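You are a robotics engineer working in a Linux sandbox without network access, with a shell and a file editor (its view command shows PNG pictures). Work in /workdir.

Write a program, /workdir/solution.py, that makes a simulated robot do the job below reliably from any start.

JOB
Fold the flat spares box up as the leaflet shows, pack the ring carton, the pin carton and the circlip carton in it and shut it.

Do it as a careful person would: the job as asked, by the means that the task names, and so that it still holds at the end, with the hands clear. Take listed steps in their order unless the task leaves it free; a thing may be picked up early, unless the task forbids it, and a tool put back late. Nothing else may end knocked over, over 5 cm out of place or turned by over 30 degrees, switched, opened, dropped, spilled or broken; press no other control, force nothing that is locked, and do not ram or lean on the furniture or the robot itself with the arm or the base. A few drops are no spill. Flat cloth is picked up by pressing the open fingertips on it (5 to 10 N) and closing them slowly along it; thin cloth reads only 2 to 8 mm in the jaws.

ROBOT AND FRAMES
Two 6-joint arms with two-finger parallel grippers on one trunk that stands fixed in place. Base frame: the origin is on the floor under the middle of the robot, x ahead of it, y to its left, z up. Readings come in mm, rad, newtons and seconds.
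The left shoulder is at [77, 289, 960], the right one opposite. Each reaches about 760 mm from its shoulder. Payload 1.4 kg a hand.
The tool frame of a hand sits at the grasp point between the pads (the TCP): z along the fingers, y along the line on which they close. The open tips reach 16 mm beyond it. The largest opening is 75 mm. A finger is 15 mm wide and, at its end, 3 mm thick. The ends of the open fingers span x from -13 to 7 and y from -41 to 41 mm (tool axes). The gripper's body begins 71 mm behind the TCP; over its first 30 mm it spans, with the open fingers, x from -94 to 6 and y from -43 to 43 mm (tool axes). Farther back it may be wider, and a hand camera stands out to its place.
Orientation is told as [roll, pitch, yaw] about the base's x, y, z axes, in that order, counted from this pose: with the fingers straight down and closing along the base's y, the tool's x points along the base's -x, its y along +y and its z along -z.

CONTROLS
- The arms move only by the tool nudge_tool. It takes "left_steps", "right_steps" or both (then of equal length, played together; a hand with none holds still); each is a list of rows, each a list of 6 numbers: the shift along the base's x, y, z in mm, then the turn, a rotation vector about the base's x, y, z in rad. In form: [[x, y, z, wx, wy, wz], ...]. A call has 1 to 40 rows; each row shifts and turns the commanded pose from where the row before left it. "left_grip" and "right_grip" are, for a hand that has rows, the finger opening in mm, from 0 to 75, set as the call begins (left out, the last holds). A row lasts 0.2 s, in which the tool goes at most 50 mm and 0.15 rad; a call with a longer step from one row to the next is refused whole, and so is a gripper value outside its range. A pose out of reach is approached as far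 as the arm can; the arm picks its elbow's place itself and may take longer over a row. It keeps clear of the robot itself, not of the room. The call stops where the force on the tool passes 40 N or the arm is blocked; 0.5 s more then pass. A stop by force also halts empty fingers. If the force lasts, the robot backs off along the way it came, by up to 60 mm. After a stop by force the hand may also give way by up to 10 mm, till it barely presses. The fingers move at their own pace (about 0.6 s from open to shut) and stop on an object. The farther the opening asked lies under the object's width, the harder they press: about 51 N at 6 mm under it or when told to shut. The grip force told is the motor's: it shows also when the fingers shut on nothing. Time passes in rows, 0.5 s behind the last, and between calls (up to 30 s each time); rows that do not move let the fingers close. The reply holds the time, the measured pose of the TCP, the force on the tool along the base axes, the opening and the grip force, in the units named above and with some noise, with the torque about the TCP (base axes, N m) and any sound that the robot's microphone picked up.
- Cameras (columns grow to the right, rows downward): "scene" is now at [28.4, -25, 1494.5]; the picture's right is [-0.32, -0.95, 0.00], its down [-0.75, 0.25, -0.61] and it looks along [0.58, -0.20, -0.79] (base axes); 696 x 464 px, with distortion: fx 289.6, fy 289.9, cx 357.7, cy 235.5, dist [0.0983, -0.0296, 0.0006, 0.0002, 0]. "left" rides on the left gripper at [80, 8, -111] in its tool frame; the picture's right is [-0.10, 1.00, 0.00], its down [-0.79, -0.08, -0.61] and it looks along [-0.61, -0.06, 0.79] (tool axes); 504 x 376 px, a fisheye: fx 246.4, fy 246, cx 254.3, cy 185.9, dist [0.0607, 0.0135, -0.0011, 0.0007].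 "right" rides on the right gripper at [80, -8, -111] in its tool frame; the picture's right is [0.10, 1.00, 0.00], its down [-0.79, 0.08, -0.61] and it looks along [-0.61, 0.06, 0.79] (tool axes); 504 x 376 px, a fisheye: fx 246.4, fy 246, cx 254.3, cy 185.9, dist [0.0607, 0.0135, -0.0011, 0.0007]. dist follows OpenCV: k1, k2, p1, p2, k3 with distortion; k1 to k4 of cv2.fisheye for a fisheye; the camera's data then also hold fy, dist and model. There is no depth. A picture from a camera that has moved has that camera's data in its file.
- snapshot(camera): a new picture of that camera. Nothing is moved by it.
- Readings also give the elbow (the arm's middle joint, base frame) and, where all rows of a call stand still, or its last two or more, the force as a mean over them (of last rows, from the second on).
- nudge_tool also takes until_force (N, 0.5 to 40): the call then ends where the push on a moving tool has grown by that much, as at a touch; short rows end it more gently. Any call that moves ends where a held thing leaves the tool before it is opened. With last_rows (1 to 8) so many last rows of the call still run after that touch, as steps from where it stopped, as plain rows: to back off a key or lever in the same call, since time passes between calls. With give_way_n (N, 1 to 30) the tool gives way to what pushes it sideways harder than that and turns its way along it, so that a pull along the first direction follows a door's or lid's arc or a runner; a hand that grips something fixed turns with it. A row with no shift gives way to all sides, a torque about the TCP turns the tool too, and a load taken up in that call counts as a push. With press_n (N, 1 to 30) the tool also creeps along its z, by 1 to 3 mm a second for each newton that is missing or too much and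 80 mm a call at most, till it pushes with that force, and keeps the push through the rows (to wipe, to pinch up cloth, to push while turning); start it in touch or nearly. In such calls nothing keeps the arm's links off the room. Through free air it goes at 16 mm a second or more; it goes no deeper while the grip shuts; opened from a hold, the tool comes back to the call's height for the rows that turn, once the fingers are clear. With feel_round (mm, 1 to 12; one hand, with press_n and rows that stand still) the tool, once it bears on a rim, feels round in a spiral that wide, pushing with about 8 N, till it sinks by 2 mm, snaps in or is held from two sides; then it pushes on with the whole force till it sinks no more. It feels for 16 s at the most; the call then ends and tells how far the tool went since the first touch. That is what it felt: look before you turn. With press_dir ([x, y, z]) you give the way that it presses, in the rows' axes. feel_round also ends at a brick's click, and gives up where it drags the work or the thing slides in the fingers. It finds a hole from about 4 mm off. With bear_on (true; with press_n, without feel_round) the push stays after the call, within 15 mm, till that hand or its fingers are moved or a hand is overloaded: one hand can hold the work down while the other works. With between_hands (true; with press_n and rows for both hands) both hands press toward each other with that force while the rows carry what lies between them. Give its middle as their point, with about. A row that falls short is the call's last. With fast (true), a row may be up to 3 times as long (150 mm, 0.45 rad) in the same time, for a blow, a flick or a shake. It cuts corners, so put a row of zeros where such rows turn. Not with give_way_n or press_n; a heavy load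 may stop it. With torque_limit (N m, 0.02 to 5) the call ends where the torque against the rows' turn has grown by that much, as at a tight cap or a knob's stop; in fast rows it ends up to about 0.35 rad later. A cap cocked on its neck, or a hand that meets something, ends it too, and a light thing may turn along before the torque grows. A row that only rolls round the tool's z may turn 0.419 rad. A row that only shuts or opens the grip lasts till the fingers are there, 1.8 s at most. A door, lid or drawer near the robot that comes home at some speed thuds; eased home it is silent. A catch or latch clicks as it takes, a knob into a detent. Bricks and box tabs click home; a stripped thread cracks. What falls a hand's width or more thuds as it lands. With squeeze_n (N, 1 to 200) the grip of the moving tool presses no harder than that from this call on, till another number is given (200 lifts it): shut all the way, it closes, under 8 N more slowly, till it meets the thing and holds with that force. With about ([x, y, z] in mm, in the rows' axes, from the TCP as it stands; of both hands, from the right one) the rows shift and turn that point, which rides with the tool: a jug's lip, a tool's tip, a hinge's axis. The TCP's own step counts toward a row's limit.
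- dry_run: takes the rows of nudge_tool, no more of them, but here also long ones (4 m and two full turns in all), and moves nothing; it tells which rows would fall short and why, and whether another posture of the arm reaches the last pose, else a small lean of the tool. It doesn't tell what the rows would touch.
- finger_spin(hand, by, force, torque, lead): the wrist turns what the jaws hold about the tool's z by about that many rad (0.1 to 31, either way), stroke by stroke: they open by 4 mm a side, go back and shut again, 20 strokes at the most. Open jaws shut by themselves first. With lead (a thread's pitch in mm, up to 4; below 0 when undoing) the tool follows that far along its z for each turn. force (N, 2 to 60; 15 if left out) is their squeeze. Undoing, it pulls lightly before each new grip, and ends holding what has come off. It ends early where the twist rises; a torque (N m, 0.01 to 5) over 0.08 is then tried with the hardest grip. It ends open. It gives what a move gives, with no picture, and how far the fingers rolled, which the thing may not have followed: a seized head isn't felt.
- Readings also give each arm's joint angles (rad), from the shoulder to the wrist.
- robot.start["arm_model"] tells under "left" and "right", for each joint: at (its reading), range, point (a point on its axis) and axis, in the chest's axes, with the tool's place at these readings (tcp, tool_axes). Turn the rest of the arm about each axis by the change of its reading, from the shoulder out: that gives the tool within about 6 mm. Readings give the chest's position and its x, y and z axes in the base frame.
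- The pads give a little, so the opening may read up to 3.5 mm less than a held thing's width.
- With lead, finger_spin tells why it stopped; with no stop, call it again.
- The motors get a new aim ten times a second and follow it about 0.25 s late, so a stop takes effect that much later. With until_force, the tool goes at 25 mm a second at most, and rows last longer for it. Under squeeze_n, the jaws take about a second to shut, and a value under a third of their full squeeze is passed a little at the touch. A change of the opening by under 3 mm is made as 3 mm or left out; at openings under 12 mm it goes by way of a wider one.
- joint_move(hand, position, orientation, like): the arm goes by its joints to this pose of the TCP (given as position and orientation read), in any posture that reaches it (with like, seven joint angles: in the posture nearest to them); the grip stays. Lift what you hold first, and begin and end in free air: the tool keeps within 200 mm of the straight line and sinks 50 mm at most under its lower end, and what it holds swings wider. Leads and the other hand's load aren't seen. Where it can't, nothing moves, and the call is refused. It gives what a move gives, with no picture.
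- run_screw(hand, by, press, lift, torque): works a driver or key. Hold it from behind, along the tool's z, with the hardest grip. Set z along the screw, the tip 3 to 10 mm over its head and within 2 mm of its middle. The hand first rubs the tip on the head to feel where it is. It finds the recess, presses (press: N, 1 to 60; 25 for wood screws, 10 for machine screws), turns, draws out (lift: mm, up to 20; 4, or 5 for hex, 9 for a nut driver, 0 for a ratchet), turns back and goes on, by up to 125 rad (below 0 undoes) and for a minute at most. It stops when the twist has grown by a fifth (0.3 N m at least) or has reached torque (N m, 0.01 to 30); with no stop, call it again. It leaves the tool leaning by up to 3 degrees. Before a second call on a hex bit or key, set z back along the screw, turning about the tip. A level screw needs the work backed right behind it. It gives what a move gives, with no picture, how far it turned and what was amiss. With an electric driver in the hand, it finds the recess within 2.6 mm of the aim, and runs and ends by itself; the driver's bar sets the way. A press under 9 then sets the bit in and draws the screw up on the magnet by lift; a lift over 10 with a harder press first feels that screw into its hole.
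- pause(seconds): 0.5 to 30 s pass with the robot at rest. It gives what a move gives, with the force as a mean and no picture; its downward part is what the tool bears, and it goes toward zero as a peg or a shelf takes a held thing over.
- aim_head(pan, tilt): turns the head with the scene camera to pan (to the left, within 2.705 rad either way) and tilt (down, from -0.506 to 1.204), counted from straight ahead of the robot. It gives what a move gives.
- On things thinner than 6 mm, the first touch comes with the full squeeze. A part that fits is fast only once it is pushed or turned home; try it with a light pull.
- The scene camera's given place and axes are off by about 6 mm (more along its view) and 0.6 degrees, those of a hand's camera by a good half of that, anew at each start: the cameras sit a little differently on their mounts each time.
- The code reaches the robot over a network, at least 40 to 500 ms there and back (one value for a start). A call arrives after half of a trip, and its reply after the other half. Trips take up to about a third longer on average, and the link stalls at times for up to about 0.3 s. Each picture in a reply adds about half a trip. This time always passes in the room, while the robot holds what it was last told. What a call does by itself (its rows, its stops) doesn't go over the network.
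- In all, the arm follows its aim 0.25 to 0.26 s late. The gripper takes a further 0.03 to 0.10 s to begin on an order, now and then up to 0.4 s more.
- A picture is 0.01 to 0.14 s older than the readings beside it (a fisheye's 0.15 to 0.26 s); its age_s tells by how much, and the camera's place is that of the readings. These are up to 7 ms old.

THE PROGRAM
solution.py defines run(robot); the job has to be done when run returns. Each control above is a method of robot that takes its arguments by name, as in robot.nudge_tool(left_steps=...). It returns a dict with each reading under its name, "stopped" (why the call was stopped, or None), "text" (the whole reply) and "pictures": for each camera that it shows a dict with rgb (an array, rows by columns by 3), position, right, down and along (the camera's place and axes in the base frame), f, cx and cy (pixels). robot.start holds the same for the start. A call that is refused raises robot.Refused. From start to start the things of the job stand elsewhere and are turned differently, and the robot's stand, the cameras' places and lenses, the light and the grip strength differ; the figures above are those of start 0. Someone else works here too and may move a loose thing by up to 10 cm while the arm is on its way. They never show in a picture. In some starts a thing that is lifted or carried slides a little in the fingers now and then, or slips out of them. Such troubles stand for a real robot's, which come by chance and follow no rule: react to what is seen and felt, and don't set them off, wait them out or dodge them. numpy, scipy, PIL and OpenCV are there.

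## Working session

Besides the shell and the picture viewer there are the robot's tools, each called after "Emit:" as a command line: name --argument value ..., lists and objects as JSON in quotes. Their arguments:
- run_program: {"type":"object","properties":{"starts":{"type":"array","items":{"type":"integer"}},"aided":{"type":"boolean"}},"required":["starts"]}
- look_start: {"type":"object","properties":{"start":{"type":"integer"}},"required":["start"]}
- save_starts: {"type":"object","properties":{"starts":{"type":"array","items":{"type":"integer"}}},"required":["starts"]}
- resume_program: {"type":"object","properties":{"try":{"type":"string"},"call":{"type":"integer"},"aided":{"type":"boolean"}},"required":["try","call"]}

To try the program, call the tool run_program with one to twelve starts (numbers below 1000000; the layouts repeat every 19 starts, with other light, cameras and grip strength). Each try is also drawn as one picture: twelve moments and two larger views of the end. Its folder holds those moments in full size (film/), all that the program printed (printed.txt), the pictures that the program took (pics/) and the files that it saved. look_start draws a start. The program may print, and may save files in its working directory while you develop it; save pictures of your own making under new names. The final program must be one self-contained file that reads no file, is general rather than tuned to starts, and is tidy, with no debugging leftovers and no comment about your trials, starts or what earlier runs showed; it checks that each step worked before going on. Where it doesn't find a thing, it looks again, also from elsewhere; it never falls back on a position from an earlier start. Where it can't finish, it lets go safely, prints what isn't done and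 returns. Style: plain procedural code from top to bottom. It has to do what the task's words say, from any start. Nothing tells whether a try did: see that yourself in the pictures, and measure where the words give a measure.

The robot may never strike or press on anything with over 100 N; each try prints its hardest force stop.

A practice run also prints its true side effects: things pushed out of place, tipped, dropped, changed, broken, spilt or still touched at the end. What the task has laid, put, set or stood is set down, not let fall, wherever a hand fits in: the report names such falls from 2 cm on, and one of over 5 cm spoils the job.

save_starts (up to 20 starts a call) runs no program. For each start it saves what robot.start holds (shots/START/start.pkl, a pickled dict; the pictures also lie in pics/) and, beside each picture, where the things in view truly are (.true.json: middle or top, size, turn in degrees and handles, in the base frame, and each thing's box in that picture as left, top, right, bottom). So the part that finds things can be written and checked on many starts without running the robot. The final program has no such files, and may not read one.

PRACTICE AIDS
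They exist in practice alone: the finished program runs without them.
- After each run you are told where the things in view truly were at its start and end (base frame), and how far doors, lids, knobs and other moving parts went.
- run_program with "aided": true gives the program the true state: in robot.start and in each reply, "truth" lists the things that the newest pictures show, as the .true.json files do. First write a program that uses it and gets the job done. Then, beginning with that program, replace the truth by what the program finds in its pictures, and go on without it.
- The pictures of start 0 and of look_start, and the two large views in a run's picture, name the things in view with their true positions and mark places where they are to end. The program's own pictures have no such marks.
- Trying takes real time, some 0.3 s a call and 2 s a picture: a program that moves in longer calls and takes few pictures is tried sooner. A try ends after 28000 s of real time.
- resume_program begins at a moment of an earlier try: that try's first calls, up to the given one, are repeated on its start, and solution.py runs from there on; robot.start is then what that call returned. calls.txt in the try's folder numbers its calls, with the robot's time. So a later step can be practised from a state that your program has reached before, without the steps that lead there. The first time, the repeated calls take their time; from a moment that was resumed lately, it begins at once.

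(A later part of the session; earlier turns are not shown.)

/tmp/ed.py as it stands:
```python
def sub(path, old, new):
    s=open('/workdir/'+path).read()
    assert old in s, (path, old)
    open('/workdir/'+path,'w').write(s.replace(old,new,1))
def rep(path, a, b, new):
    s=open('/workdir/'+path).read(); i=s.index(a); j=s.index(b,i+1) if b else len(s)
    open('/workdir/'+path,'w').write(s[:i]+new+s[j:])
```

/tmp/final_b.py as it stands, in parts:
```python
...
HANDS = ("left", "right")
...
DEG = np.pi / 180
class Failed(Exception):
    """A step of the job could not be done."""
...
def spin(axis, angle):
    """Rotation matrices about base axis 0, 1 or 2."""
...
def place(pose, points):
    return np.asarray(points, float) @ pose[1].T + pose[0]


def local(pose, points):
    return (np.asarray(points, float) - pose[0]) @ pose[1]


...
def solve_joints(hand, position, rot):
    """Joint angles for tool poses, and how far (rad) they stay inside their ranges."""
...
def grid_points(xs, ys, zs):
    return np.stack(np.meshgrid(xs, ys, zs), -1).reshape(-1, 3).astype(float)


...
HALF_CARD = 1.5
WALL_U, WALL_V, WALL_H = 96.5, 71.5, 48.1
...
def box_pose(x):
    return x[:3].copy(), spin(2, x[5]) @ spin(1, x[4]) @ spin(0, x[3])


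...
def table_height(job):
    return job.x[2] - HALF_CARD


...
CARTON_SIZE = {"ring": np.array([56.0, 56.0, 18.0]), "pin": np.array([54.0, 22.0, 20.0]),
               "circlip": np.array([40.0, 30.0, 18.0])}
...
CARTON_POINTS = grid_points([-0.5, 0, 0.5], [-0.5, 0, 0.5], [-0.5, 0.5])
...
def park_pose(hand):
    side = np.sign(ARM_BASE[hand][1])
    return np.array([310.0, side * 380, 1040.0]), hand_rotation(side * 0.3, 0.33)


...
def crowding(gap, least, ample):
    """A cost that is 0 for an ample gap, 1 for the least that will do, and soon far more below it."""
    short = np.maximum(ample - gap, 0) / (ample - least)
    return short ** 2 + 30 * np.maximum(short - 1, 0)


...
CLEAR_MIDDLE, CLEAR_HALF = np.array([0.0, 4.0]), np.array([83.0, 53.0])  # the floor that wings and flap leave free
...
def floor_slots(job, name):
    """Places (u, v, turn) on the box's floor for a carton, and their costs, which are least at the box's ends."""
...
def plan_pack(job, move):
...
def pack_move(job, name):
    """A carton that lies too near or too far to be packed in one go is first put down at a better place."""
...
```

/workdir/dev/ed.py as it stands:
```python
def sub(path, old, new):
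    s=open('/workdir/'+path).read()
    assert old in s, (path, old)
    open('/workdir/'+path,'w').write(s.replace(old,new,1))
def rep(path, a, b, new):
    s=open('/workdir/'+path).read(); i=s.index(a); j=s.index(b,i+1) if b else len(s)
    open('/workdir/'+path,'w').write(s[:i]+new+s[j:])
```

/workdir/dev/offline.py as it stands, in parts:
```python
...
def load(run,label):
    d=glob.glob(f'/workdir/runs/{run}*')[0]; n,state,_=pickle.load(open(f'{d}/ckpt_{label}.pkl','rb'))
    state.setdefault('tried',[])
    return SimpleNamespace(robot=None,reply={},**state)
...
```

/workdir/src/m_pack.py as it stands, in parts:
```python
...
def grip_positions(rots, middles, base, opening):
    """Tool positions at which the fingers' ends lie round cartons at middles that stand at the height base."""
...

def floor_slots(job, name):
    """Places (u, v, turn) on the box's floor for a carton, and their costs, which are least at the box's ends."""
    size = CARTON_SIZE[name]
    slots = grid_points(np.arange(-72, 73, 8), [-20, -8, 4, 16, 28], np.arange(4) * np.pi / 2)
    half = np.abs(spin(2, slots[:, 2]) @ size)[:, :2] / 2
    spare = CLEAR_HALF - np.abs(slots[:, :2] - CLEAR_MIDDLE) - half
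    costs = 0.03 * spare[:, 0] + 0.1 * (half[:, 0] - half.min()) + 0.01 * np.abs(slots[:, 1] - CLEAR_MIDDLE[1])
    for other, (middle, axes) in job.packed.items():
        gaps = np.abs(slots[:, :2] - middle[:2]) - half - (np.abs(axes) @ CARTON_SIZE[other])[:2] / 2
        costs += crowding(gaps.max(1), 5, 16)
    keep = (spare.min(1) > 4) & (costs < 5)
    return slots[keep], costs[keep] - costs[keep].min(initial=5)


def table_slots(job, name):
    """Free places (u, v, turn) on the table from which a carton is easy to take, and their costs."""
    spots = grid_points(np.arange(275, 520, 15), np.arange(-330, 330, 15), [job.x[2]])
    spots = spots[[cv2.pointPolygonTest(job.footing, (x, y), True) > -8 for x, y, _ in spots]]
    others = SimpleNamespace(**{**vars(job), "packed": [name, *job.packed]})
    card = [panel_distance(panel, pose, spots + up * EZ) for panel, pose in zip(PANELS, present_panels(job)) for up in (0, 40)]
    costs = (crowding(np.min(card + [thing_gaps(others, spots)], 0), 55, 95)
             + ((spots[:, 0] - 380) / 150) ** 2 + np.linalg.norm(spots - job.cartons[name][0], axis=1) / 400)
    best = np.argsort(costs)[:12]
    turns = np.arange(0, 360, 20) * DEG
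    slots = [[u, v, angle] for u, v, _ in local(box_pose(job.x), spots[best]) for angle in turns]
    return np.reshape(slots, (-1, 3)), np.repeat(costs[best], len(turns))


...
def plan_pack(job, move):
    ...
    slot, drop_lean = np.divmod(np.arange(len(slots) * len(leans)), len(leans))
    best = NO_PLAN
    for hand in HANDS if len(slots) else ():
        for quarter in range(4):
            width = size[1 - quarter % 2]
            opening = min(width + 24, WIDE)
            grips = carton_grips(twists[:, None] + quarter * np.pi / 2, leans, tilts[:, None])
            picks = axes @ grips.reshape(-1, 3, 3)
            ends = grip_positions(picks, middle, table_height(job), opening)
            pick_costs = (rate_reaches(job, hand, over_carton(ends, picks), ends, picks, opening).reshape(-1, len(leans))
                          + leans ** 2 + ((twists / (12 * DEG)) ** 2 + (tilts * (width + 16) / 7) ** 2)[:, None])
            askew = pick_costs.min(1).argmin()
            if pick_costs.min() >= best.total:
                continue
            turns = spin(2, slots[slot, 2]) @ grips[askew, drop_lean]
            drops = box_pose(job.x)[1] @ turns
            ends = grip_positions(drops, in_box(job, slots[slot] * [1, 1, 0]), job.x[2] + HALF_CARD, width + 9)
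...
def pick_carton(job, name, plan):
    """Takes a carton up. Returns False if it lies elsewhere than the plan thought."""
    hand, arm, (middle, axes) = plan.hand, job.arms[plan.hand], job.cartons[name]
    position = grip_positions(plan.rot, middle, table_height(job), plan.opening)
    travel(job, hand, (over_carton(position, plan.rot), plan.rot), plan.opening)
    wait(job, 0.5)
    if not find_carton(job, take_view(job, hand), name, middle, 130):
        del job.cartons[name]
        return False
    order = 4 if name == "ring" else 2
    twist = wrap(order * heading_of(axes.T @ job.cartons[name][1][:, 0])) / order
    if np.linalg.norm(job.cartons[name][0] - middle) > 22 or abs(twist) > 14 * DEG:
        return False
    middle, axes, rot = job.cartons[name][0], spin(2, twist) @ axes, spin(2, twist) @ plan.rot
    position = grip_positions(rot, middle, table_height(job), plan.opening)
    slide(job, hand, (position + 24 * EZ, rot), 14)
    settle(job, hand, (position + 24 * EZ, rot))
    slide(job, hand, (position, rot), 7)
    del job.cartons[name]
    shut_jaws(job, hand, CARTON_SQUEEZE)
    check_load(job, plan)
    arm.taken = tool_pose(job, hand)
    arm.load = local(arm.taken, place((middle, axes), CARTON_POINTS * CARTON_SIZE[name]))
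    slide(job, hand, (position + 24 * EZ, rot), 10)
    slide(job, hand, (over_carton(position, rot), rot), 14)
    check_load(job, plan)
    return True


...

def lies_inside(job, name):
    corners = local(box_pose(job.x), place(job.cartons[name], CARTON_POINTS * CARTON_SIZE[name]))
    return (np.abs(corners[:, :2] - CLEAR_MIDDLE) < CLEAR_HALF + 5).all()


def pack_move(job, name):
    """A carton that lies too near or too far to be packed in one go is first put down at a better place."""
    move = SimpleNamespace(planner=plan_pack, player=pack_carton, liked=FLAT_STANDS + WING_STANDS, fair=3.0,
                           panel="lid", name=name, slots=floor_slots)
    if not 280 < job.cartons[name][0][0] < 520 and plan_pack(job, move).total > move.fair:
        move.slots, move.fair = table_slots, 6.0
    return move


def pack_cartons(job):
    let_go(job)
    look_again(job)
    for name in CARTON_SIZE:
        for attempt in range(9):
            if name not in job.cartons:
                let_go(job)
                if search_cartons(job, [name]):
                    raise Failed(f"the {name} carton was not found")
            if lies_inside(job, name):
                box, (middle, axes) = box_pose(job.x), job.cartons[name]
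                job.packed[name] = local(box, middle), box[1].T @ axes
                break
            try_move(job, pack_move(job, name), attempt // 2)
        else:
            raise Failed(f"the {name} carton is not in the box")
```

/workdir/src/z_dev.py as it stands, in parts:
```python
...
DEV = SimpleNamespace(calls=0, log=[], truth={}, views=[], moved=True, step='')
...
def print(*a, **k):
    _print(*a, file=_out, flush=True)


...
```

```bash
cd /workdir && cat src/j_slide.py | sed -n '/^def find_plan/,$p'; tail -62 runs/122_start157/calls.txt | tr '\n' ';'
```

```text
def find_plan(job, move):
    """Plans a move. Where the hands cannot do it well, the box is first slid to a better place."""
    plan = move.planner(job, move)
    for _ in range(3):
        pieces = slide_for(job, move, plan.total) if plan.total > move.fair and len(wall_pinches(job)[0]) else []
        if not pieces:
            break
        for piece in pieces:
            slide_box(job, piece)
        plan = move.planner(job, move)
    if plan is NO_PLAN:
        raise Failed("the hands cannot get at the box")
    return plan


def put_back(job, hand):
    """Sets a carton that a hand still holds up in the air down where it was taken."""
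    arm = job.arms[hand]
    if arm.load is None or arm.opening < 12 or place(tool_pose(job, hand), arm.load)[:, 2].min() < job.x[2] + 10:
        return
    position, rot = arm.taken
    if np.linalg.norm((tool_pose(job, hand)[0] - position)[:2]) > 60:
        travel(job, hand, (position + CARRY_HEIGHT * EZ, rot))
    slide(job, hand, (position + 20 * EZ, rot), 14)
    slide(job, hand, (position - EZ, rot), 6, free=False, rest=1)


def let_go(job):
    """Frees both hands, the one that holds the box down last, and parks them."""
    for hand in sorted(HANDS, key=lambda h: job.arms[h].holds is not None):
        put_back(job, hand)
        if np.linalg.norm(tool_pose(job, hand)[0] - park_pose(hand)[0]) > 40:
            stand_off(job, hand, np.clip(job.x[2] + 72 - tip_place(job, hand)[2], 45, 75))
    first, second = sorted(HANDS, key=lambda h: -tool_pose(job, h)[0][2])
    try:
        park(job, first)
    except Failed:
        stand_off(job, first)
    park(job, second)
    park(job, first)


def try_move(job, move, attempt):
    """Plans and plays a move; later attempts go about it differently. After trouble it lets go and looks again."""
    job.variety, job.before = 0.5 * attempt, job.x[FOLDS].copy()
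    job.tried = job.tried if attempt else []
    try:
        job.tried = job.tried + [find_plan(job, move)]
        move.player(job, move, job.tried[-1])
    except (Failed, job.robot.Refused):
        let_go(job)
        doubt(job, PANELS[INDEX[move.panel]].line, 20 * DEG)
        look_again(job)
    if (job.x[FOLDS] - job.before).max() > 8 * DEG:
        job.tried = []
    job.variety = 0.0


735 1695.7 s snapshot;736 1697.4 s nudge_tool;737 1698.2 s nudge_tool;738 1699.0 s nudge_tool;739 1699.7 s nudge_tool;740 1700.5 s nudge_tool;741 1701.9 s nudge_tool;742 1705.9 s nudge_tool;743 1707.2 s nudge_tool;744 1708.8 s nudge_tool;745 1713.2 s nudge_tool;746 1713.3 s snapshot;747 1714.2 s nudge_tool;748 1715.0 s nudge_tool;749 1715.8 s nudge_tool;750 1716.7 s nudge_tool;751 1718.0 s nudge_tool;752 1719.8 s nudge_tool;753 1720.8 s nudge_tool;754 1721.8 s nudge_tool;755 1722.8 s nudge_tool;756 1724.1 s nudge_tool;757 1726.1 s nudge_tool;758 1726.2 s snapshot;759 1728.6 s nudge_tool;760 1732.4 s nudge_tool;761 1733.5 s aim_head;762 1733.5 s snapshot;763 1733.7 s snapshot;764 1733.8 s snapshot;765 1749.7 s aim_head;766 1749.8 s snapshot;767 1749.9 s snapshot;768 1750.0 s snapshot;769 1765.9 s aim_head;770 1766.0 s snapshot;771 1766.1 s snapshot;772 1766.2 s snapshot;773 1782.2 s aim_head;774 1782.3 s snapshot;775 1782.4 s snapshot;776 1782.5 s snapshot;777 1797.6 s aim_head;778 1797.6 s snapshot;779 1797.8 s snapshot;780 1797.9 s snapshot;781 1814.7 s aim_head;782 1814.8 s snapshot;783 1814.9 s snapshot;784 1815.0 s snapshot;785 1831.9 s aim_head;786 1832.0 s snapshot;787 1832.1 s snapshot;788 1832.2 s snapshot;789 1848.9 s aim_head;790 1849.0 s snapshot;791 1849.1 s snapshot;792 1849.2 s snapshot;793 1866.2 s aim_head;794 1866.2 s snapshot;795 1866.4 s snapshot;796 1866.5 s snapshot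;
```

```bash
cd /workdir && python3 - <<'E'
import cv2,numpy as np,glob
d='runs/122_start157/pics/'
print(sorted(glob.glob(d+'*scene.png'))[:8])
ims=[cv2.imread(sorted(glob.glob(d+'*scene.png'))[k]) for k in (1,2)]+[cv2.imread(d+n+'.png') for n in ('747_scene','806_scene')]
cv2.imwrite('pic.png',np.vstack([np.hstack(ims[:2]),np.hstack(ims[2:])]))
E
```

```text
['runs/122_start157/pics/000_scene.png', 'runs/122_start157/pics/003_scene.png', 'runs/122_start157/pics/034_scene.png', 'runs/122_start157/pics/036_scene.png', 'runs/122_start157/pics/038_scene.png', 'runs/122_start157/pics/064_scene.png', 'runs/122_start157/pics/087_scene.png', 'runs/122_start157/pics/103_scene.png']
```

View /workdir/pic.png

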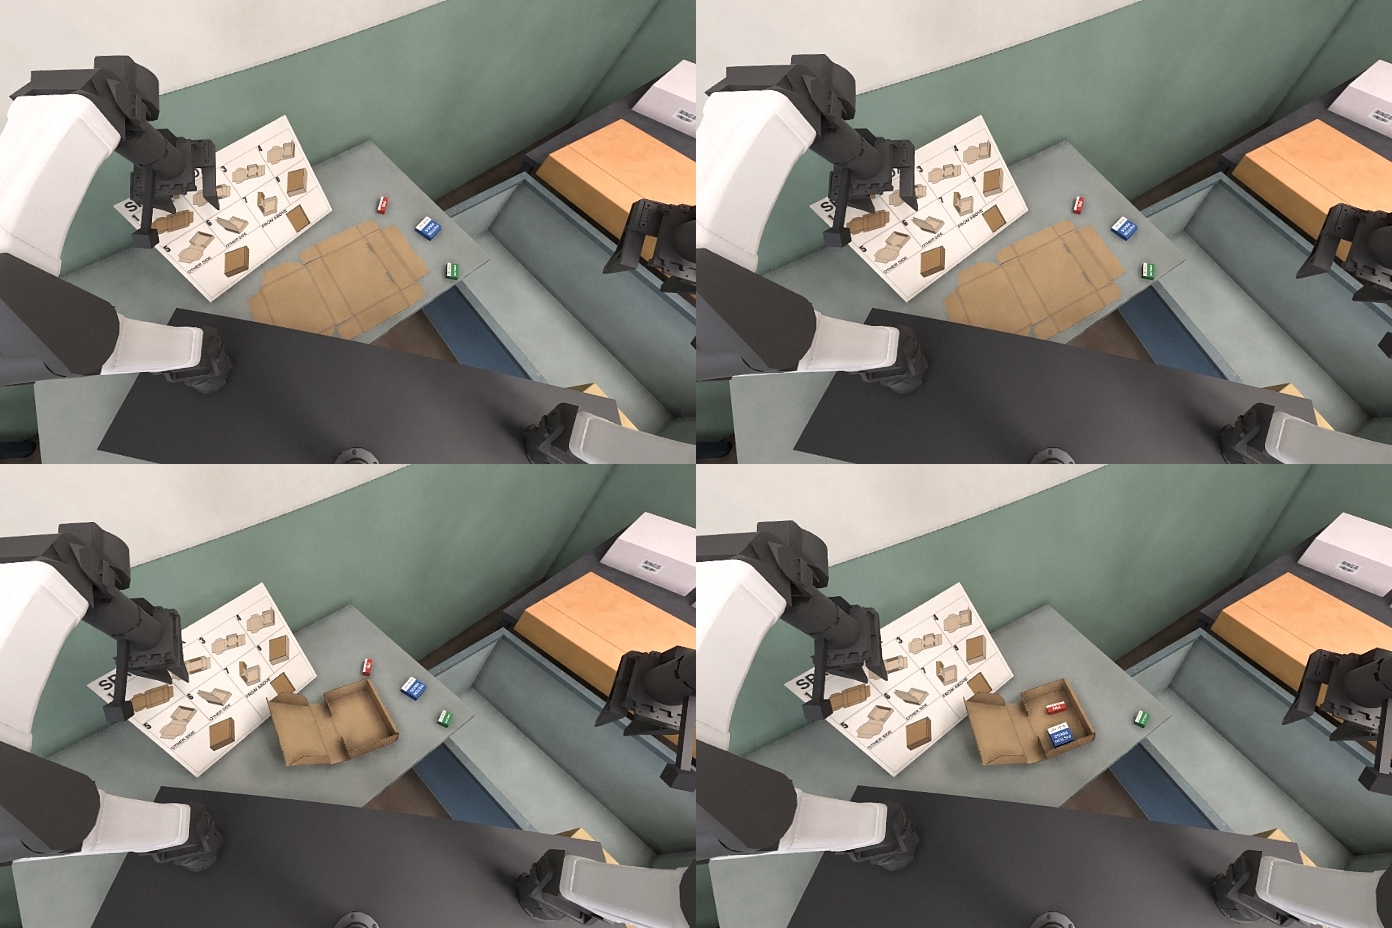

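```bash
cd /workdir && grep -n -A8 '^def crowding' src/*.py | head -20; sed -n '/^def slide_for/,/^def find_plan/p' src/j_slide.py; ls runs/118_start138/ | tr '\n' ' '; ./build.py all; cat > /tmp/s1.py <<'E'
exec(open('/workdir/dev/offline.py').read())
import time
np.set_printoptions(precision=2,suppress=True,linewidth=200)
def state157():
    job=load('118_start138','pack_cartons')
    job.x[[0,1,5]]=422,49,29*DEG
    job.cartons={n:(np.array(c,float),spin(2,a*DEG)) for n,c,a in (('ring',(374,30,752),120),('pin',(457,52,753),114),('circlip',(454,-193,749),158))}
    box=box_pose(job.x); job.packed={n:(local(box,job.cartons[n][0]),box[1].T@job.cartons[n][1]) for n in ('ring','pin')}
    for h in HANDS: job.arms[h].holds=None; job.arms[h].q=solve_joints(h,*park_pose(h))[0]
    return job
if __name__=='__main__':
    job=state157(); print({n:p[0] for n,p in job.packed.items()})
    s,c=floor_slots(job,'circlip'); print(s,c)
    t=time.time(); p=plan_pack(job,pack_move(job,'circlip')); print(p.total,getattr(p,'slot',0),time.time()-t)
E
python3 /tmp/s1.py
```

```text
src/f_clear.py:74:def crowding(gap, least, ample):
src/f_clear.py-75-    """A cost that is 0 for an ample gap, 1 for the least that will do, and soon far more below it."""
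src/f_clear.py-76-    short = np.maximum(ample - gap, 0) / (ample - least)
src/f_clear.py-77-    return short ** 2 + 30 * np.maximum(short - 1, 0)
src/f_clear.py-78-
src/f_clear.py-79-
src/f_clear.py-80-def aimed_balls(hand, q, forces, opening):
src/f_clear.py-81-    """The balls where the motors aim while they push, which the robot keeps clear of itself, and the joints' room."""
src/f_clear.py-82-    aims = q + push_offset(hand, q, forces)
def slide_for(job, move, total):
    """The pieces of a slide to a place at which a move costs clearly less than total; none if there is no such place."""
    best, pieces = total - 1, []
    for tried, stand in enumerate(stands_to_try(job, move.liked)):
        if best < move.fair - 1 + 0.12 * tried and (pieces or tried > 24):
            break
        total = move.planner(imagined(job, stand), move).total
        way = plan_slide(job, stand) if total < best else None
        if way:
            best, pieces = total, way
    return pieces


def find_plan(job, move):
calls.txt ckpt_100.pkl ckpt_117.pkl ckpt_132.pkl ckpt_150.pkl ckpt_186.pkl ckpt_218.pkl ckpt_233.pkl ckpt_266.pkl ckpt_283.pkl ckpt_313.pkl ckpt_338.pkl ckpt_385.pkl ckpt_39.pkl ckpt_400.pkl ckpt_426.pkl ckpt_444.pkl ckpt_460.pkl ckpt_479.pkl ckpt_501.pkl ckpt_52.pkl ckpt_538.pkl ckpt_583.pkl ckpt_608.pkl ckpt_634.pkl ckpt_660.pkl ckpt_70.pkl ckpt_85.pkl ckpt_end.pkl ckpt_fold_ears.pkl ckpt_fold_wings.pkl ckpt_lock_front.pkl ckpt_pack_cartons.pkl ckpt_raise_back.pkl ckpt_raise_front.pkl ckpt_raise_sides.pkl ckpt_shut_box.pkl ckpt_square_back_ears.pkl ckpt_survey.pkl film film.png log.pkl out.txt pics printed.txt solution.py {'ring': array([-51.19,   6.65,  13.35]), 'pin': array([ 32.07, -14.34,  14.35])}
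[] []
14.0 0 0.00032591819763183594
```

```bash
cd /workdir && python3 - <<'E'
exec(open('/workdir/dev/ed.py').read())
rep('m_pack','def floor_slots','def table_slots','''def floor_places(job, name):
    """Places (u, v, turn) at which a carton fits on the box's floor, its half sizes there, and how crowded it is."""
    slots = grid_points(np.arange(-72, 73, 8), np.arange(-32, 41, 12), np.arange(4) * np.pi / 2)
    half = np.abs(spin(2, slots[:, 2]) @ CARTON_SIZE[name])[:, :2] / 2
    costs = np.where((CLEAR_HALF - np.abs(slots[:, :2] - CLEAR_MIDDLE) - half).min(1) > 4, 0, np.inf)
    for other, (middle, axes) in job.packed.items():
        gaps = np.abs(slots[:, :2] - middle[:2]) - half - (np.abs(axes) @ CARTON_SIZE[other])[:2] / 2
        costs += crowding(gaps.max(1), 5, 16)
    return slots[costs < 5], half[costs < 5], costs[costs < 5]


def floor_slots(job, name):
    """Places on the box's floor for a carton, and their costs: least at the box's ends, with room left for the rest."""
    slots, half, costs = floor_places(job, name)
    costs += (0.03 * (CLEAR_HALF[0] - np.abs(slots[:, 0]) - half[:, 0]) + 0.1 * (half[:, 0] - half.min(initial=99))
              + 0.01 * np.abs(slots[:, 1] - CLEAR_MIDDLE[1]))
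    for later in CARTON_SIZE.keys() - {name, *job.packed}:
        places, extents, crowded = floor_places(job, later)
        gaps = np.abs(slots[:, None, :2] - places[:, :2]) - half[:, None] - extents
        costs += (crowding(gaps.max(2), 14, 30) + 3 * crowded).min(1, initial=99)
    costs -= costs.min(initial=999)
    return slots[costs < 4], costs[costs < 4]


''')
E
./build.py all; cat > /tmp/s2.py <<'E'
__name__='x'; exec(open('/tmp/s1.py').read())
job=state157()
s,c=floor_slots(job,'circlip'); print(np.c_[s,c])
t=time.time(); p=plan_pack(job,pack_move(job,'circlip')); print(p.total,getattr(p,'slot',0),time.time()-t)
del job.packed['pin']; job.cartons['pin']=np.array([608.,44,750]),spin(2,177*DEG)
s,c=floor_slots(job,'pin'); k=s[:,2]<3; print(len(s)); 
for a in (0,1):
    for v in np.arange(-32,41,12): print(a,v,' '.join('%4.1f'%c[m][0] if (m:=(s[:,0]==u)&(s[:,1]==v)&(np.abs(s[:,2]-a*np.pi/2)<.1)).any() else '   .' for u in np.arange(-72,73,8)))
m=pack_move(job,'pin'); t=time.time(); p=plan_pack(job,m); print(m.slots.__name__,p.total,getattr(p,'slot',0),time.time()-t)
job.cartons['pin']=np.array([480.,-110,750]),spin(2,177*DEG)
m=pack_move(job,'pin'); t=time.time(); p=plan_pack(job,m); print(m.slots.__name__,p.total,getattr(p,'slot',0),time.time()-t)
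del job.packed['ring']
s,c=floor_slots(job,'ring')
for v in np.arange(-32,41,12): print(v,' '.join('%4.1f'%c[m][0] if (m:=(s[:,0]==u)&(s[:,1]==v)).any() else '   .' for u in np.arange(-72,73,8)))
E
python3 /tmp/s2.py
```

```text
[]
14.0 0 0.0003218650817871094
104
0 -32    .    .    .    .    .    .    .    .    .    .    .    .    .    .    .    .    .    .    .
0 -20    .    .    .    .    .    .    .    .    .    .    .  3.0  2.6  2.3  2.1  1.8    .    .    .
0 -8    .    .    .    .    .    .    .    .    .    .    .  2.8  2.4  2.2  2.0  1.7    .    .    .
0 4    .    .    .    .    .    .    .    .    .    .    .  2.7  2.3  2.1  1.8  1.6    .    .    .
0 16    .    .    .    .    .    .    .    .    .    .    .  2.8  2.4  2.2  2.0  1.7    .    .    .
0 28    .    .    .    .    .    .    .    .    .    .    .  3.0  2.6  2.3  2.1  1.8    .    .    .
0 40    .    .    .    .    .    .    .    .    .    .    .    .    .    .    .    .    .    .    .
1 -32    .    .    .    .    .    .    .    .    .    .    .    .    .    .    .    .    .    .    .
1 -20    .    .    .    .    .    .    .    .    .    .    .    .    .    .    .    .    .    .    .
1 -8    .    .    .    .    .    .    .    .    .  2.2  1.8  1.6  1.3  1.1  0.8  0.6  0.4  0.1    .
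1 4    .    .    .    .    .    .    .    .    .  2.1  1.7  1.4  1.2  1.0  0.7  0.5  0.2  0.0    .
1 16    .    .    .    .    .    .    .    .    .  2.2  1.8  1.6  1.3  1.1  0.8  0.6  0.4  0.1    .
1 28    .    .    .    .    .    .    .    .    .    .    .    .    .    .    .    .    .    .    .
1 40    .    .    .    .    .    .    .    .    .    .    .    .    .    .    .    .    .    .    .
floor_slots 2.3859539958899942 [48.   -8.    1.57] 0.4699897766113281
floor_slots 0.6735697143145867 [64.    4.    1.57] 0.8905248641967773
-32    .    .    .    .    .    .    .    .    .    .    .    .    .    .    .    .    .    .    .
-20    .    .    .    .    .    .    .    .    .    .    .    .    .    .    .    .    .    .    .
-8    .    .    .  0.1  0.4  0.6  0.8  1.1  1.3  1.6  1.3  1.1  0.8  0.6  0.4  0.1    .    .    .
4    .    .    .  0.0  0.2  0.5  0.7  1.0  1.2  1.4  1.2  1.0  0.7  0.5  0.2  0.0    .    .    .
16    .    .    .  0.1  0.4  0.6  0.8  1.1  1.3  1.6  1.3  1.1  0.8  0.6  0.4  0.1    .    .    .
28    .    .    .    .    .    .    .    .    .    .    .    .    .    .    .    .    .    .    .
40    .    .    .    .    .    .    .    .    .    .    .    .    .    .    .    .    .    .    .Traceback (most recent call last):
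  File "<stdin>", line 2, in <module>
  File "<string>", line 6, in rep
FileNotFoundError: [Errno 2] No such file or directory: '/workdir/m_pack'
```

```bash
cd /workdir && cat dev/ed.py; python3 - <<'E'
exec(open('/workdir/dev/ed.py').read())
rep('src/m_pack.py','def floor_slots','def table_slots','''def floor_places(job, name):
    """Places (u, v, turn) at which a carton fits on the box's floor, its half sizes there, and how crowded it is."""
    slots = grid_points(np.arange(-72, 73, 8), np.arange(-32, 41, 12), np.arange(4) * np.pi / 2)
    half = np.abs(spin(2, slots[:, 2]) @ CARTON_SIZE[name])[:, :2] / 2
    costs = np.where((CLEAR_HALF - np.abs(slots[:, :2] - CLEAR_MIDDLE) - half).min(1) > 4, 0, np.inf)
    for other, (middle, axes) in job.packed.items():
        gaps = np.abs(slots[:, :2] - middle[:2]) - half - (np.abs(axes) @ CARTON_SIZE[other])[:2] / 2
        costs += crowding(gaps.max(1), 5, 16)
    return slots[costs < 5], half[costs < 5], costs[costs < 5]


def floor_slots(job, name):
    """Places on the box's floor for a carton, and their costs: least at the box's ends, with room left for the rest."""
    slots, half, costs = floor_places(job, name)
    costs += (0.03 * (CLEAR_HALF[0] - np.abs(slots[:, 0]) - half[:, 0]) + 0.1 * (half[:, 0] - half.min(initial=99))
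              + 0.01 * np.abs(slots[:, 1] - CLEAR_MIDDLE[1]))
    for later in CARTON_SIZE.keys() - {name, *job.packed}:
        places, extents, crowded = floor_places(job, later)
        gaps = np.abs(slots[:, None, :2] - places[:, :2]) - half[:, None] - extents
        costs += (crowding(gaps.max(2), 14, 30) + 3 * crowded).min(1, initial=99)
    costs -= costs.min(initial=999)
    return slots[costs < 4], costs[costs < 4]


''')
E
./build.py all; python3 /tmp/s2.py
```

```text
def sub(path, old, new):
    s=open('/workdir/'+path).read()
    assert old in s, (path, old)
    open('/workdir/'+path,'w').write(s.replace(old,new,1))
def rep(path, a, b, new):
    s=open('/workdir/'+path).read(); i=s.index(a); j=s.index(b,i+1) if b else len(s)
    open('/workdir/'+path,'w').write(s[:i]+new+s[j:])
[]
14.0 0 0.00040268898010253906
88
0 -32    .    .    .    .    .    .    .    .    .    .    .  3.1  2.7  2.4  2.2  2.0    .    .    .
0 -20    .    .    .    .    .    .    .    .    .    .    .  3.2  2.8  2.6  2.3  2.1    .    .    .
0 -8    .    .    .    .    .    .    .    .    .    .    .    .    .    .    .    .    .    .    .
0 4    .    .    .    .    .    .    .    .    .    .    .    .    .    .    .    .    .    .    .
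0 16    .    .    .    .    .    .    .    .    .    .    .    .    .    .    .    .    .    .    .
0 28    .    .    .    .    .    .    .    .    .    .    .  3.2  2.8  2.6  2.3  2.1    .    .    .
0 40    .    .    .    .    .    .    .    .    .    .    .  3.1  2.7  2.4  2.2  2.0    .    .    .
1 -32    .    .    .    .    .    .    .    .    .    .    .    .    .    .    .    .    .    .    .
1 -20    .    .    .    .    .    .    .    .    .    .    .    .    .    .    .    .    .    .    .
1 -8    .    .    .    .    .    .    .    .    .  2.2  1.8  1.8  2.3    .  3.5  1.6  0.6  0.1    .
1 4    .    .    .    .    .    .    .    .    .  2.1  1.7  1.7  2.2    .  3.4  1.5  0.5  0.0    .
1 16    .    .    .    .    .    .    .    .    .  2.2  1.8  1.8  2.3    .  3.5  1.6  0.6  0.1    .
1 28    .    .    .    .    .    .    .    .    .    .    .    .    .    .    .    .    .    .    .
1 40    .    .    .    .    .    .    .    .    .    .    .    .    .    .    .    .    .    .    .
table_slots 1.9092108762863516 [ -12.29 -152.12    1.75] 0.5377576351165771
floor_slots 0.6735697143145867 [64.    4.    1.57] 0.7486374378204346
-32    .    .    .    .    .    .    .    .    .    .    .    .    .    .    .    .    .    .    .
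-20    .    .    .    .    .    .    .    .    .    .    .    .    .    .    .    .    .    .    .
-8    .    .    .  0.1  0.4  0.6  0.8  1.1  1.3  2.0  1.3  1.1  0.8  0.6  0.4  0.1    .    .    .
4    .    .    .  0.0  0.2  0.5  0.7  1.0  1.2  1.9  1.2  1.0  0.7  0.5  0.2  0.0    .    .    .
16    .    .    .  0.1  0.4  0.6  0.8  1.1  1.3  2.0  1.3  1.1  0.8  0.6  0.4  0.1    .    .    .
28    .    .    .    .    .    .    .    .    .    .    .    .    .    .    .    .    .    .    .
40    .    .    .    .    .    .    .    .    .    .    .    .    .    .    .    .    .    .    .
```

```bash
cd /workdir && python3 - <<'E'
exec(open('/workdir/dev/ed.py').read())
f='src/m_pack.py'
sub(f,'- half).min(1) > 4, 0, np.inf)','- half).min(1) > 3.5, 0, np.inf)')
sub(f,'''def floor_places(job, name):''','''def ground_under(job, point):
    """The height of the box's floor or of the table, whichever lies under a point."""
    inside = (np.abs(local(box_pose(job.x), point)[:2]) < [WALL_U, WALL_V]).all()
    return job.x[2] + HALF_CARD if inside else table_height(job)


def floor_places(job, name):''')
sub(f,'grip_positions(picks, middle, table_height(job), opening)','grip_positions(picks, middle, ground_under(job, middle), opening)')
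sub(f,'grip_positions(plan.rot, middle, table_height(job), plan.opening)','grip_positions(plan.rot, middle, ground_under(job, middle), plan.opening)')
sub(f,'grip_positions(rot, middle, table_height(job), plan.opening)','grip_positions(rot, middle, ground_under(job, middle), plan.opening)')
rep(f,'def lies_inside','def pack_move','''def note_packed(job, name):
    """Counts a carton as packed if it lies clear of the box's walls and leaves room for the others."""
    box, (middle, axes) = box_pose(job.x), job.cartons[name]
    job.packed[name] = local(box, middle), box[1].T @ axes
    corners = place(job.packed[name], CARTON_POINTS * CARTON_SIZE[name])
    if ((np.abs(corners[:, :2] - CLEAR_MIDDLE) > CLEAR_HALF + 5).any()
            or any(len(floor_places(job, later)[0]) == 0 for later in CARTON_SIZE.keys() - job.packed.keys())):
        del job.packed[name]
    return name in job.packed


''')
sub(f,'''            if lies_inside(job, name):
                box, (middle, axes) = box_pose(job.x), job.cartons[name]
                job.packed[name] = local(box, middle), box[1].T @ axes
                break
''','''            if note_packed(job, name):
                break
''')
sub(f,'raise Failed(f"the {name} carton is not in the box")','raise Failed(f"the {name} carton is not in its place in the box")')
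E
cat dev/all.py; cat src/z_dev.py; grep -n -E '>> pack|pack_cartons' runs/118_start138/out.txt | cut -c1-200
```

```text
# ---------------------------------------------------------------- DEV HARNESS
import pickle, copy, base64, time, traceback
np.set_printoptions(precision=1, suppress=True, linewidth=200)
DEV = SimpleNamespace(calls=0, log=[], truth={}, views=[], moved=True, step='')


_out = open('out.txt', 'w')
_print = print


def print(*a, **k):
    _print(*a, file=_out, flush=True)


class Proxy:
    def __init__(self, robot):
        self._r = robot
        self.start = robot.start
        self.Refused = robot.Refused

    def __getattr__(self, name):
        f = getattr(self._r, name)

        def call(**kw):
            DEV.calls += 1
            r = f(**kw)
            if name == 'snapshot' and DEV.moved:
                DEV.truth = {}
            DEV.moved = name != 'snapshot'
            for t in r.get('truth', []) or []:
                DEV.truth[t['name'].replace('flat spares box ', '')] = t
            DEV.log.append((DEV.calls, name, kw, {k: v for k, v in r.items() if k != 'pictures'}))
            if name != 'snapshot':
                extra = [l for l in r['text'].split('\n') if not l.startswith(('clock', 'left_', 'right_', 'chest', 'head pan', 'left joints', 'right joints', 'stops so far'))]
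                if extra:
                    print('   [%d]' % DEV.calls, ' | '.join(extra)[:260])
            return r
        return call


TRUE_NAMES = ['left side', 'left front ear', 'left back ear', 'right side', 'right front ear', 'right back ear', 'front wall', 'wall top', 'inner wall', 'back wall', 'lid', 'lid flap', 'left lid wing', 'right lid wing']
SHORT = ['s-', 'fe-', 'be-', 's+', 'fe+', 'be+', 'fr', 'rim', 'in', 'bk', 'lid', 'flp', 'w-', 'w+']


def frozen(job):
    return {k: copy.deepcopy(v) for k, v in vars(job).items() if k not in ('robot', 'reply')}


_new_view = new_view


def new_view(job, name, picture):
    ok, buf = cv2.imencode('.png', picture['rgb'])
    DEV.views.append((DEV.calls, name, {k: v for k, v in picture.items() if k != 'rgb'}, buf, frozen(job), dict(DEV.truth)))
    return _new_view(job, name, picture)


def ckpt(job, label, step=None, quiet=False):
    pickle.dump((DEV.calls, frozen(job), step or label), open('ckpt_%s.pkl' % label, 'wb'))
    if not quiet: print('--- %s at call %d, clock %.0f' % (label, DEV.calls, ([0] + [r['clock'] for _, _, _, r in DEV.log if 'clock' in r])[-1]))


def dev_job(robot):
    robot = Proxy(robot)
    if RESUME is None:
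        return new_job(robot), None
    label, blob = RESUME
    DEV.calls, state, step = pickle.loads(base64.b64decode(blob))
    label = label or step
    [vars(a).setdefault('asked', 75.0) for a in state['arms'].values()]
    [vars(a).setdefault('taken', None) for a in state['arms'].values()]
    state.setdefault('before', state['x'][FOLDS].copy())
    state.setdefault('footing', cv2.convexHull(np.array([[200,-190],[400,-180],[630,0],[630,400],[250,150]],np.float32)))
    return SimpleNamespace(robot=robot, reply=robot.start, **state), label


def run(robot):
    job, label = dev_job(robot)
    try:
        for name, step in DEV_STEPS:
            if label is not None and name != label:
                continue
            label = None
            ckpt(job, name)
            DEV.step = name
            step(job)
        ckpt(job, 'end')
        let_go(job)
    except Exception:
        print(''.join(l for l in traceback.format_exc(limit=-4).splitlines(True) if l.startswith('  File') or not l.startswith(' ')))
        ckpt(job, 'fail')
    finally:
        pickle.dump((DEV.log, DEV.views), open('log.pkl', 'wb'))
120:--- pack_cartons at call 573, clock 1324
122: 583 >> pack lid: r 0.0/0.3 at [-48.   4.   2.] z [ 18.  31. -93.] hold [0, 0] [  0.   0. 100.] var 0.0 1s
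124: 608 >> pack lid: l 0.0/2.9 at [48. -8.  5.] z [ 57.  -0. -82.] hold [0, 0] [  0.   0. 100.] var 0.0 0s
126: 634 >> pack lid: r 0.0/0.1 at [8. 4. 2.] z [  2.  36. -93.] hold [0, 0] [ -0.   0. 100.] var 0.0 0s
```

```bash
cd /workdir && cat > dev/badslot.py <<'E'
_floor_slots=floor_slots; _pack_carton=pack_carton; DEV.bad=True
def floor_slots(job,name):
    if name=='pin' and DEV.bad: return np.array([[30.,-6,np.pi/2],[30.,-6,3*np.pi/2]]),np.zeros(2)
    return _floor_slots(job,name)
def pack_carton(job,move,plan):
    _pack_carton(job,move,plan)
    if move.name in job.cartons:
        print('   put',move.name,local(box_pose(job.x),job.cartons[move.name][0]),DEV.truth.get(move.name+' carton',{}).get('centre'))
        if move.name=='pin' and abs(local(box_pose(job.x),job.cartons['pin'][0])[1])<50: DEV.bad=False
DEV_STEPS=[s for s in DEV_STEPS if s[0]!='shut_box']
E
./build.py badslot 118_start138 pack_cartons
```

```text
resume 118_start138 call 573
```

Emit:
resume_program --try "118_start138" --call 573 --aided true

```text
start 138: the program ran to its end; ended at 1487 s after 84 calls; force stops 0; side effects: none; picture: runs/123_start138/film.png
truly, at the start (base frame, mm): flat spares box middle [367.0, 73.0, 741.0], turned 40.0 degrees; ring carton middle [548.0, -103.0, 749.0], turned 148.0 degrees; flat spares box inside top [366.0, 74.0, 743.0], turned 40.0 degrees; pin carton middle [608.0, 44.0, 750.0], turned 177.0 degrees; circlip carton middle [419.0, -175.0, 749.0], turned 180.0 degrees; flat spares box back wall middle [306.0, 146.0, 741.0], turned to -0.0 degrees (shut 90.0, open 0.0); flat spares box lid middle [247.0, 215.0, 741.0], turned to 0.0 degrees (shut 90.0, open 0.0); flat spares box left front ear middle [338.0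, -79.0, 741.0], turned to -0.0 degrees (shut 90.0, open 0.0); flat spares box left back ear middle [214.0, 68.0, 741.0], turned to 0.0 degrees (shut 90.0, open 0.0); flat spares box right back ear middle [398.0, 223.0, 741.0], turned to 0.0 degrees (shut 90.0, open 0.0); flat spares box left lid wing middle [161.0, 147.0, 741.0], turned to 0.0 degrees (shut 90.0, open 0.0); flat spares box right lid wing middle [330.0, 289.0, 741.0], turned to 0.0 degrees (shut 90.0, open 0.0); flat spares box left side middle [275.0, -5.0, 741.0], turned to 0.0 degrees (shut 90.0, open 0.0); flat spares box right side middle [460.0, 151.0, 741.0], turned to 0.0 degrees (shut 90.0, open 0.0); flat spares box lid flap middle [192.0, 281.0, 741.0], turned to 0.0 degrees (shut 90.0, open 0.0); flat spares box wall top middle [447.0, -21.0, 741.0], turned to -0.0 degrees (shut 90.0, open 0.0)
truly, at the end (base frame, mm): flat spares box middle [425.0, 46.0, 741.0], turned 0.0 degrees; ring carton middle [376.0, 52.0, 752.0], turned 88.0 degrees; flat spares box inside top [425.0, 48.0, 743.0], turned 0.0 degrees; pin carton middle [455.0, 35.0, 753.0], turned 90.0 degrees; circlip carton middle [489.0, 38.0, 752.0], turned 90.0 degrees; flat spares box lid flap middle [426.0, 257.0, 872.0], turned to 45.4 degrees (shut 90.0, open 0.0); leaflet middle [443.0, 396.0, 873.0], turned -34.0 degrees; flat spares box left lid wing middle [334.0, 200.0, 821.0], turned to 89.5 degrees (shut 90.0, open 0.0); flat spares box lid middle [426.0, 210.0, 806.0], turned to 23.0 degrees (shut 90.0, open 0.0); flat spares box right lid wing middle [518.0, 199.0, 821.0], turned to 89.4 degrees (shut 90.0, open 0.0); flat spares box left back ear middle [356.0, 115.0, 766.0], turned to 89.9 degrees (shut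 90.0, open 0.0); flat spares box back wall middle [426.0, 140.0, 750.0], turned to 21.6 degrees (shut 90.0, open 0.0); flat spares box right back ear middle [496.0, 113.0, 766.0], turned to 93.4 degrees (shut 90.0, open 0.0); flat spares box left side middle [328.0, 47.0, 766.0], turned to 88.7 degrees (shut 90.0, open 0.0)
truly, parts that move: flat spares box back wall turns from 90 (shut) to 0 (open) degrees: -0 at the start, -0 to 90.6 on the way, 21.6 at the end; flat spares box lid turns from 90 (shut) to 0 (open) degrees: 0 at the start, -0.1 to 61.1 on the way, 23 at the end; flat spares box left front ear turns from 90 (shut) to 0 (open) degrees: -0 at the start, -2.8 to 133.7 on the way, 89.6 at the end; flat spares box left back ear turns from 90 (shut) to 0 (open) degrees: 0 at the start, -2.8 to 151.6 on the way, 89.9 at the end; flat spares box right back ear turns from 90 (shut) to 0 (open) degrees: 0 at the start, -1.5 to 158.3 on the way, 93.4 at the end; flat spares box left lid wing turns from 90 (shut) to 0 (open) degrees: 0 at the start, 0 to 155.2 on the way, 89.5 at the end; flat spares box right lid wing turns from 90 (shut) to 0 (open) degrees: 0 at the start, -0.2 to 155.1 on the way, 89.4 at the end; flat spares box left side turns from 90 (shut) to 0 (open) degrees: 0 at the start, 0 to 135.8 on the way, 88.7 at the end
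```

```bash
cd /workdir && cat >> dev/badslot.py <<'E'
_note_packed=note_packed; DEV.refused=set()
def note_packed(job,name):
    ok=_note_packed(job,name)
    if ok and name not in DEV.refused:
        DEV.refused.add(name); del job.packed[name]; return False
    return ok
E
./build.py badslot 118_start138 pack_cartons
```

```text
resume 118_start138 call 573
```

Emit:
resume_program --try "118_start138" --call 573 --aided true

```text
start 138: the program ran to its end; ended at 1723 s after 116 calls; force stops 0; side effects: none; picture: runs/124_start138/film.png
truly, at the start (base frame, mm): flat spares box middle [367.0, 73.0, 741.0], turned 40.0 degrees; ring carton middle [548.0, -103.0, 749.0], turned 148.0 degrees; flat spares box inside top [366.0, 74.0, 743.0], turned 40.0 degrees; pin carton middle [608.0, 44.0, 750.0], turned 177.0 degrees; circlip carton middle [419.0, -175.0, 749.0], turned 180.0 degrees; flat spares box back wall middle [306.0, 146.0, 741.0], turned to -0.0 degrees (shut 90.0, open 0.0); flat spares box lid middle [247.0, 215.0, 741.0], turned to 0.0 degrees (shut 90.0, open 0.0); flat spares box left front ear middle [338.0, -79.0, 741.0], turned to -0.0 degrees (shut 90.0, open 0.0); flat spares box left back ear middle [214.0, 68.0, 741.0], turned to 0.0 degrees (shut 90.0, open 0.0); flat spares box right back ear middle [398.0, 223.0, 741.0], turned to 0.0 degrees (shut 90.0, open 0.0); flat spares box left lid wing middle [161.0, 147.0, 741.0], turned to 0.0 degrees (shut 90.0, open 0.0); flat spares box right lid wing middle [330.0, 289.0, 741.0], turned to 0.0 degrees (shut 90.0, open 0.0); flat spares box left side middle [275.0, -5.0, 741.0], turned to 0.0 degrees (shut 90.0, open 0.0); flat spares box right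 side middle [460.0, 151.0, 741.0], turned to 0.0 degrees (shut 90.0, open 0.0); flat spares box lid flap middle [192.0, 281.0, 741.0], turned to 0.0 degrees (shut 90.0, open 0.0); flat spares box wall top middle [447.0, -21.0, 741.0], turned to -0.0 degrees (shut 90.0, open 0.0)
truly, at the end (base frame, mm): flat spares box middle [425.0, 47.0, 741.0], turned 0.0 degrees; ring carton middle [471.0, 49.0, 752.0], turned 91.0 degrees; flat spares box inside top [425.0, 48.0, 743.0], turned 0.0 degrees; pin carton middle [384.0, -96.0, 750.0], turned 180.0 degrees; circlip carton middle [419.0, -175.0, 749.0], turned 180.0 degrees; flat spares box lid flap middle [426.0, 257.0, 872.0], turned to 45.5 degrees (shut 90.0, open 0.0); leaflet middle [443.0, 396.0, 873.0], turned -34.0 degrees; flat spares box left lid wing middle [334.0, 200.0, 821.0], turned to 89.5 degrees (shut 90.0, open 0.0); flat spares box lid middle [426.0, 210.0, 806.0], turned to 23.1 degrees (shut 90.0, open 0.0); flat spares box right lid wing middle [518.0, 199.0, 821.0], turned to 89.4 degrees (shut 90.0, open 0.0); flat spares box left back ear middle [356.0, 115.0, 766.0], turned to 89.9 degrees (shut 90.0, open 0.0); flat spares box back wall middle [426.0, 141.0, 750.0], turned to 21.5 degrees (shut 90.0, open 0.0); flat spares box right back ear middle [496.0, 113.0, 766.0], turned to 93.4 degrees (shut 90.0, open 0.0); flat spares box left side middle [328.0, 47.0, 766.0], turned to 88.7 degrees (shut 90.0, open 0.0)
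truly, parts that move: flat spares box back wall turns from 90 (shut) to 0 (open) degrees: -0 at the start, -0 to 21.5 on the way, 21.5 at the end; flat spares box lid turns from 90 (shut) to 0 (open) degrees: 0 at the start, 0 to 23.1 on the way, 23.1 at the end; flat spares box left front ear turns from 90 (shut) to 0 (open) degrees: -0 at the start, -0 to 89.6 on the way, 89.6 at the end; flat spares box left back ear turns from 90 (shut) to 0 (open) degrees: 0 at the start, 0 to 90 on the way, 89.9 at the end; flat spares box right back ear turns from 90 (shut) to 0 (open) degrees: 0 at the start, 0 to 93.4 on the way, 93.4 at the end; flat spares box left lid wing turns from 90 (shut) to 0 (open) degrees: 0 at the start, 0 to 89.5 on the way, 89.5 at the end; flat spares box right lid wing turns from 90 (shut) to 0 (open) degrees: 0 at the start, 0 to 89.4 on the way, 89.4 at the end; flat spares box left side turns from 90 (shut) to 0 (open) degrees: 0 at the start, 0 to 88.8 on the way, 88.7 at the end
```

```bash
cd /workdir && ./p "" 170 '>>|put|!!|\[[0-9]+\]|---'
```

```text
== 124_start138
--- pack_cartons at call 573, clock 0
 583 >> pack lid: r 0.0/0.3 at [-48.   4.   2.] z [ 18.  31. -93.] hold [0, 0] [  0.  -0. 100.] var 0.0 1s
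   put ring [-48.1   2.    7.5] [374.0, 48.0, 752.0]
 608 >> pack lid: l 0.0/0.1 at [48.  4.  3.] z [ 24.  -1. -97.] hold [0, 0] [  0.  -0. 100.] var 0.0 1s
   put ring [46.   3.7  7.5] [471.0, 49.0, 752.0]
 631 >> pack lid: l 0.0/2.2 at [ -46. -141.    0.] z [ 57.  -0. -82.] hold [0, 0] [ -0.   0. 100.] var 0.0 0s
   put pin [ -41.  -143.3    8.5] [384.0, -96.0, 750.0]
 655 !! the hands cannot get at the box 
 661 !! the hands cannot get at the box 
 665 !! the hands cannot get at the box 
 669 !! the hands cannot get at the box 
 673 !! the hands cannot get at the box 
 677 !! the hands cannot get at the box 
 681 !! the hands cannot get at the box 
 685 !! the hands cannot get at the box 
 689 !! the pin carton is not in its place in the box 
--- fail at call 689, clock 1721
```

```bash
cd /workdir && sed -i 's/DEV.bad=True/DEV.bad=False/' dev/badslot.py && ./build.py badslot 118_start138 pack_cartons
```

```text
resume 118_start138 call 573
```

Emit:
resume_program --try "118_start138" --call 573 --aided true

```text
start 138: the program ran to its end; ended at 1594 s after 150 calls; force stops 0; side effects: none; picture: runs/125_start138/film.png
truly, at the start (base frame, mm): flat spares box middle [367.0, 73.0, 741.0], turned 40.0 degrees; ring carton middle [548.0, -103.0, 749.0], turned 148.0 degrees; flat spares box inside top [366.0, 74.0, 743.0], turned 40.0 degrees; pin carton middle [608.0, 44.0, 750.0], turned 177.0 degrees; circlip carton middle [419.0, -175.0, 749.0], turned 180.0 degrees; flat spares box back wall middle [306.0, 146.0, 741.0], turned to -0.0 degrees (shut 90.0, open 0.0); flat spares box lid middle [247.0, 215.0, 741.0], turned to 0.0 degrees (shut 90.0, open 0.0); flat spares box left front ear middle [338.0, -79.0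, 741.0], turned to -0.0 degrees (shut 90.0, open 0.0); flat spares box left back ear middle [214.0, 68.0, 741.0], turned to 0.0 degrees (shut 90.0, open 0.0); flat spares box right back ear middle [398.0, 223.0, 741.0], turned to 0.0 degrees (shut 90.0, open 0.0); flat spares box left lid wing middle [161.0, 147.0, 741.0], turned to 0.0 degrees (shut 90.0, open 0.0); flat spares box right lid wing middle [330.0, 289.0, 741.0], turned to 0.0 degrees (shut 90.0, open 0.0); flat spares box left side middle [275.0, -5.0, 741.0], turned to 0.0 degrees (shut 90.0, open 0.0); flat spares box right side middle [460.0, 151.0, 741.0], turned to 0.0 degrees (shut 90.0, open 0.0); flat spares box lid flap middle [192.0, 281.0, 741.0], turned to 0.0 degrees (shut 90.0, open 0.0); flat spares box wall top middle [447.0, -21.0, 741.0], turned to -0.0 degrees (shut 90.0, open 0.0)
truly, at the end (base frame, mm): flat spares box middle [426.0, 46.0, 741.0], turned 0.0 degrees; ring carton middle [471.0, 46.0, 752.0], turned 91.0 degrees; flat spares box inside top [426.0, 47.0, 743.0], turned 0.0 degrees; pin carton middle [360.0, 64.0, 753.0], turned 89.0 degrees; circlip carton middle [401.0, 26.0, 752.0], turned 1.0 degrees; flat spares box lid flap middle [426.0, 257.0, 872.0], turned to 45.5 degrees (shut 90.0, open 0.0); leaflet middle [443.0, 396.0, 873.0], turned -34.0 degrees; flat spares box left lid wing middle [333.0, 199.0, 821.0], turned to 89.5 degrees (shut 90.0, open 0.0); flat spares box lid middle [426.0, 209.0, 806.0], turned to 23.1 degrees (shut 90.0, open 0.0); flat spares box right lid wing middle [518.0, 199.0, 821.0], turned to 89.4 degrees (shut 90.0, open 0.0); flat spares box left back ear middle [356.0, 114.0, 766.0], turned to 89.9 degrees (shut 90.0,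 open 0.0); flat spares box back wall middle [426.0, 140.0, 750.0], turned to 21.5 degrees (shut 90.0, open 0.0); flat spares box right back ear middle [496.0, 112.0, 766.0], turned to 93.4 degrees (shut 90.0, open 0.0); flat spares box left side middle [329.0, 46.0, 766.0], turned to 88.7 degrees (shut 90.0, open 0.0)
truly, parts that move: flat spares box back wall turns from 90 (shut) to 0 (open) degrees: -0 at the start, -0 to 21.5 on the way, 21.5 at the end; flat spares box lid turns from 90 (shut) to 0 (open) degrees: 0 at the start, 0 to 23.1 on the way, 23.1 at the end; flat spares box left front ear turns from 90 (shut) to 0 (open) degrees: -0 at the start, -0 to 89.6 on the way, 89.6 at the end; flat spares box left back ear turns from 90 (shut) to 0 (open) degrees: 0 at the start, 0 to 90 on the way, 89.9 at the end; flat spares box right back ear turns from 90 (shut) to 0 (open) degrees: 0 at the start, 0 to 93.4 on the way, 93.4 at the end; flat spares box left lid wing turns from 90 (shut) to 0 (open) degrees: 0 at the start, 0 to 89.5 on the way, 89.5 at the end; flat spares box right lid wing turns from 90 (shut) to 0 (open) degrees: 0 at the start, 0 to 89.4 on the way, 89.4 at the end; flat spares box left side turns from 90 (shut) to 0 (open) degrees: 0 at the start, 0 to 88.8 on the way, 88.7 at the end
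```

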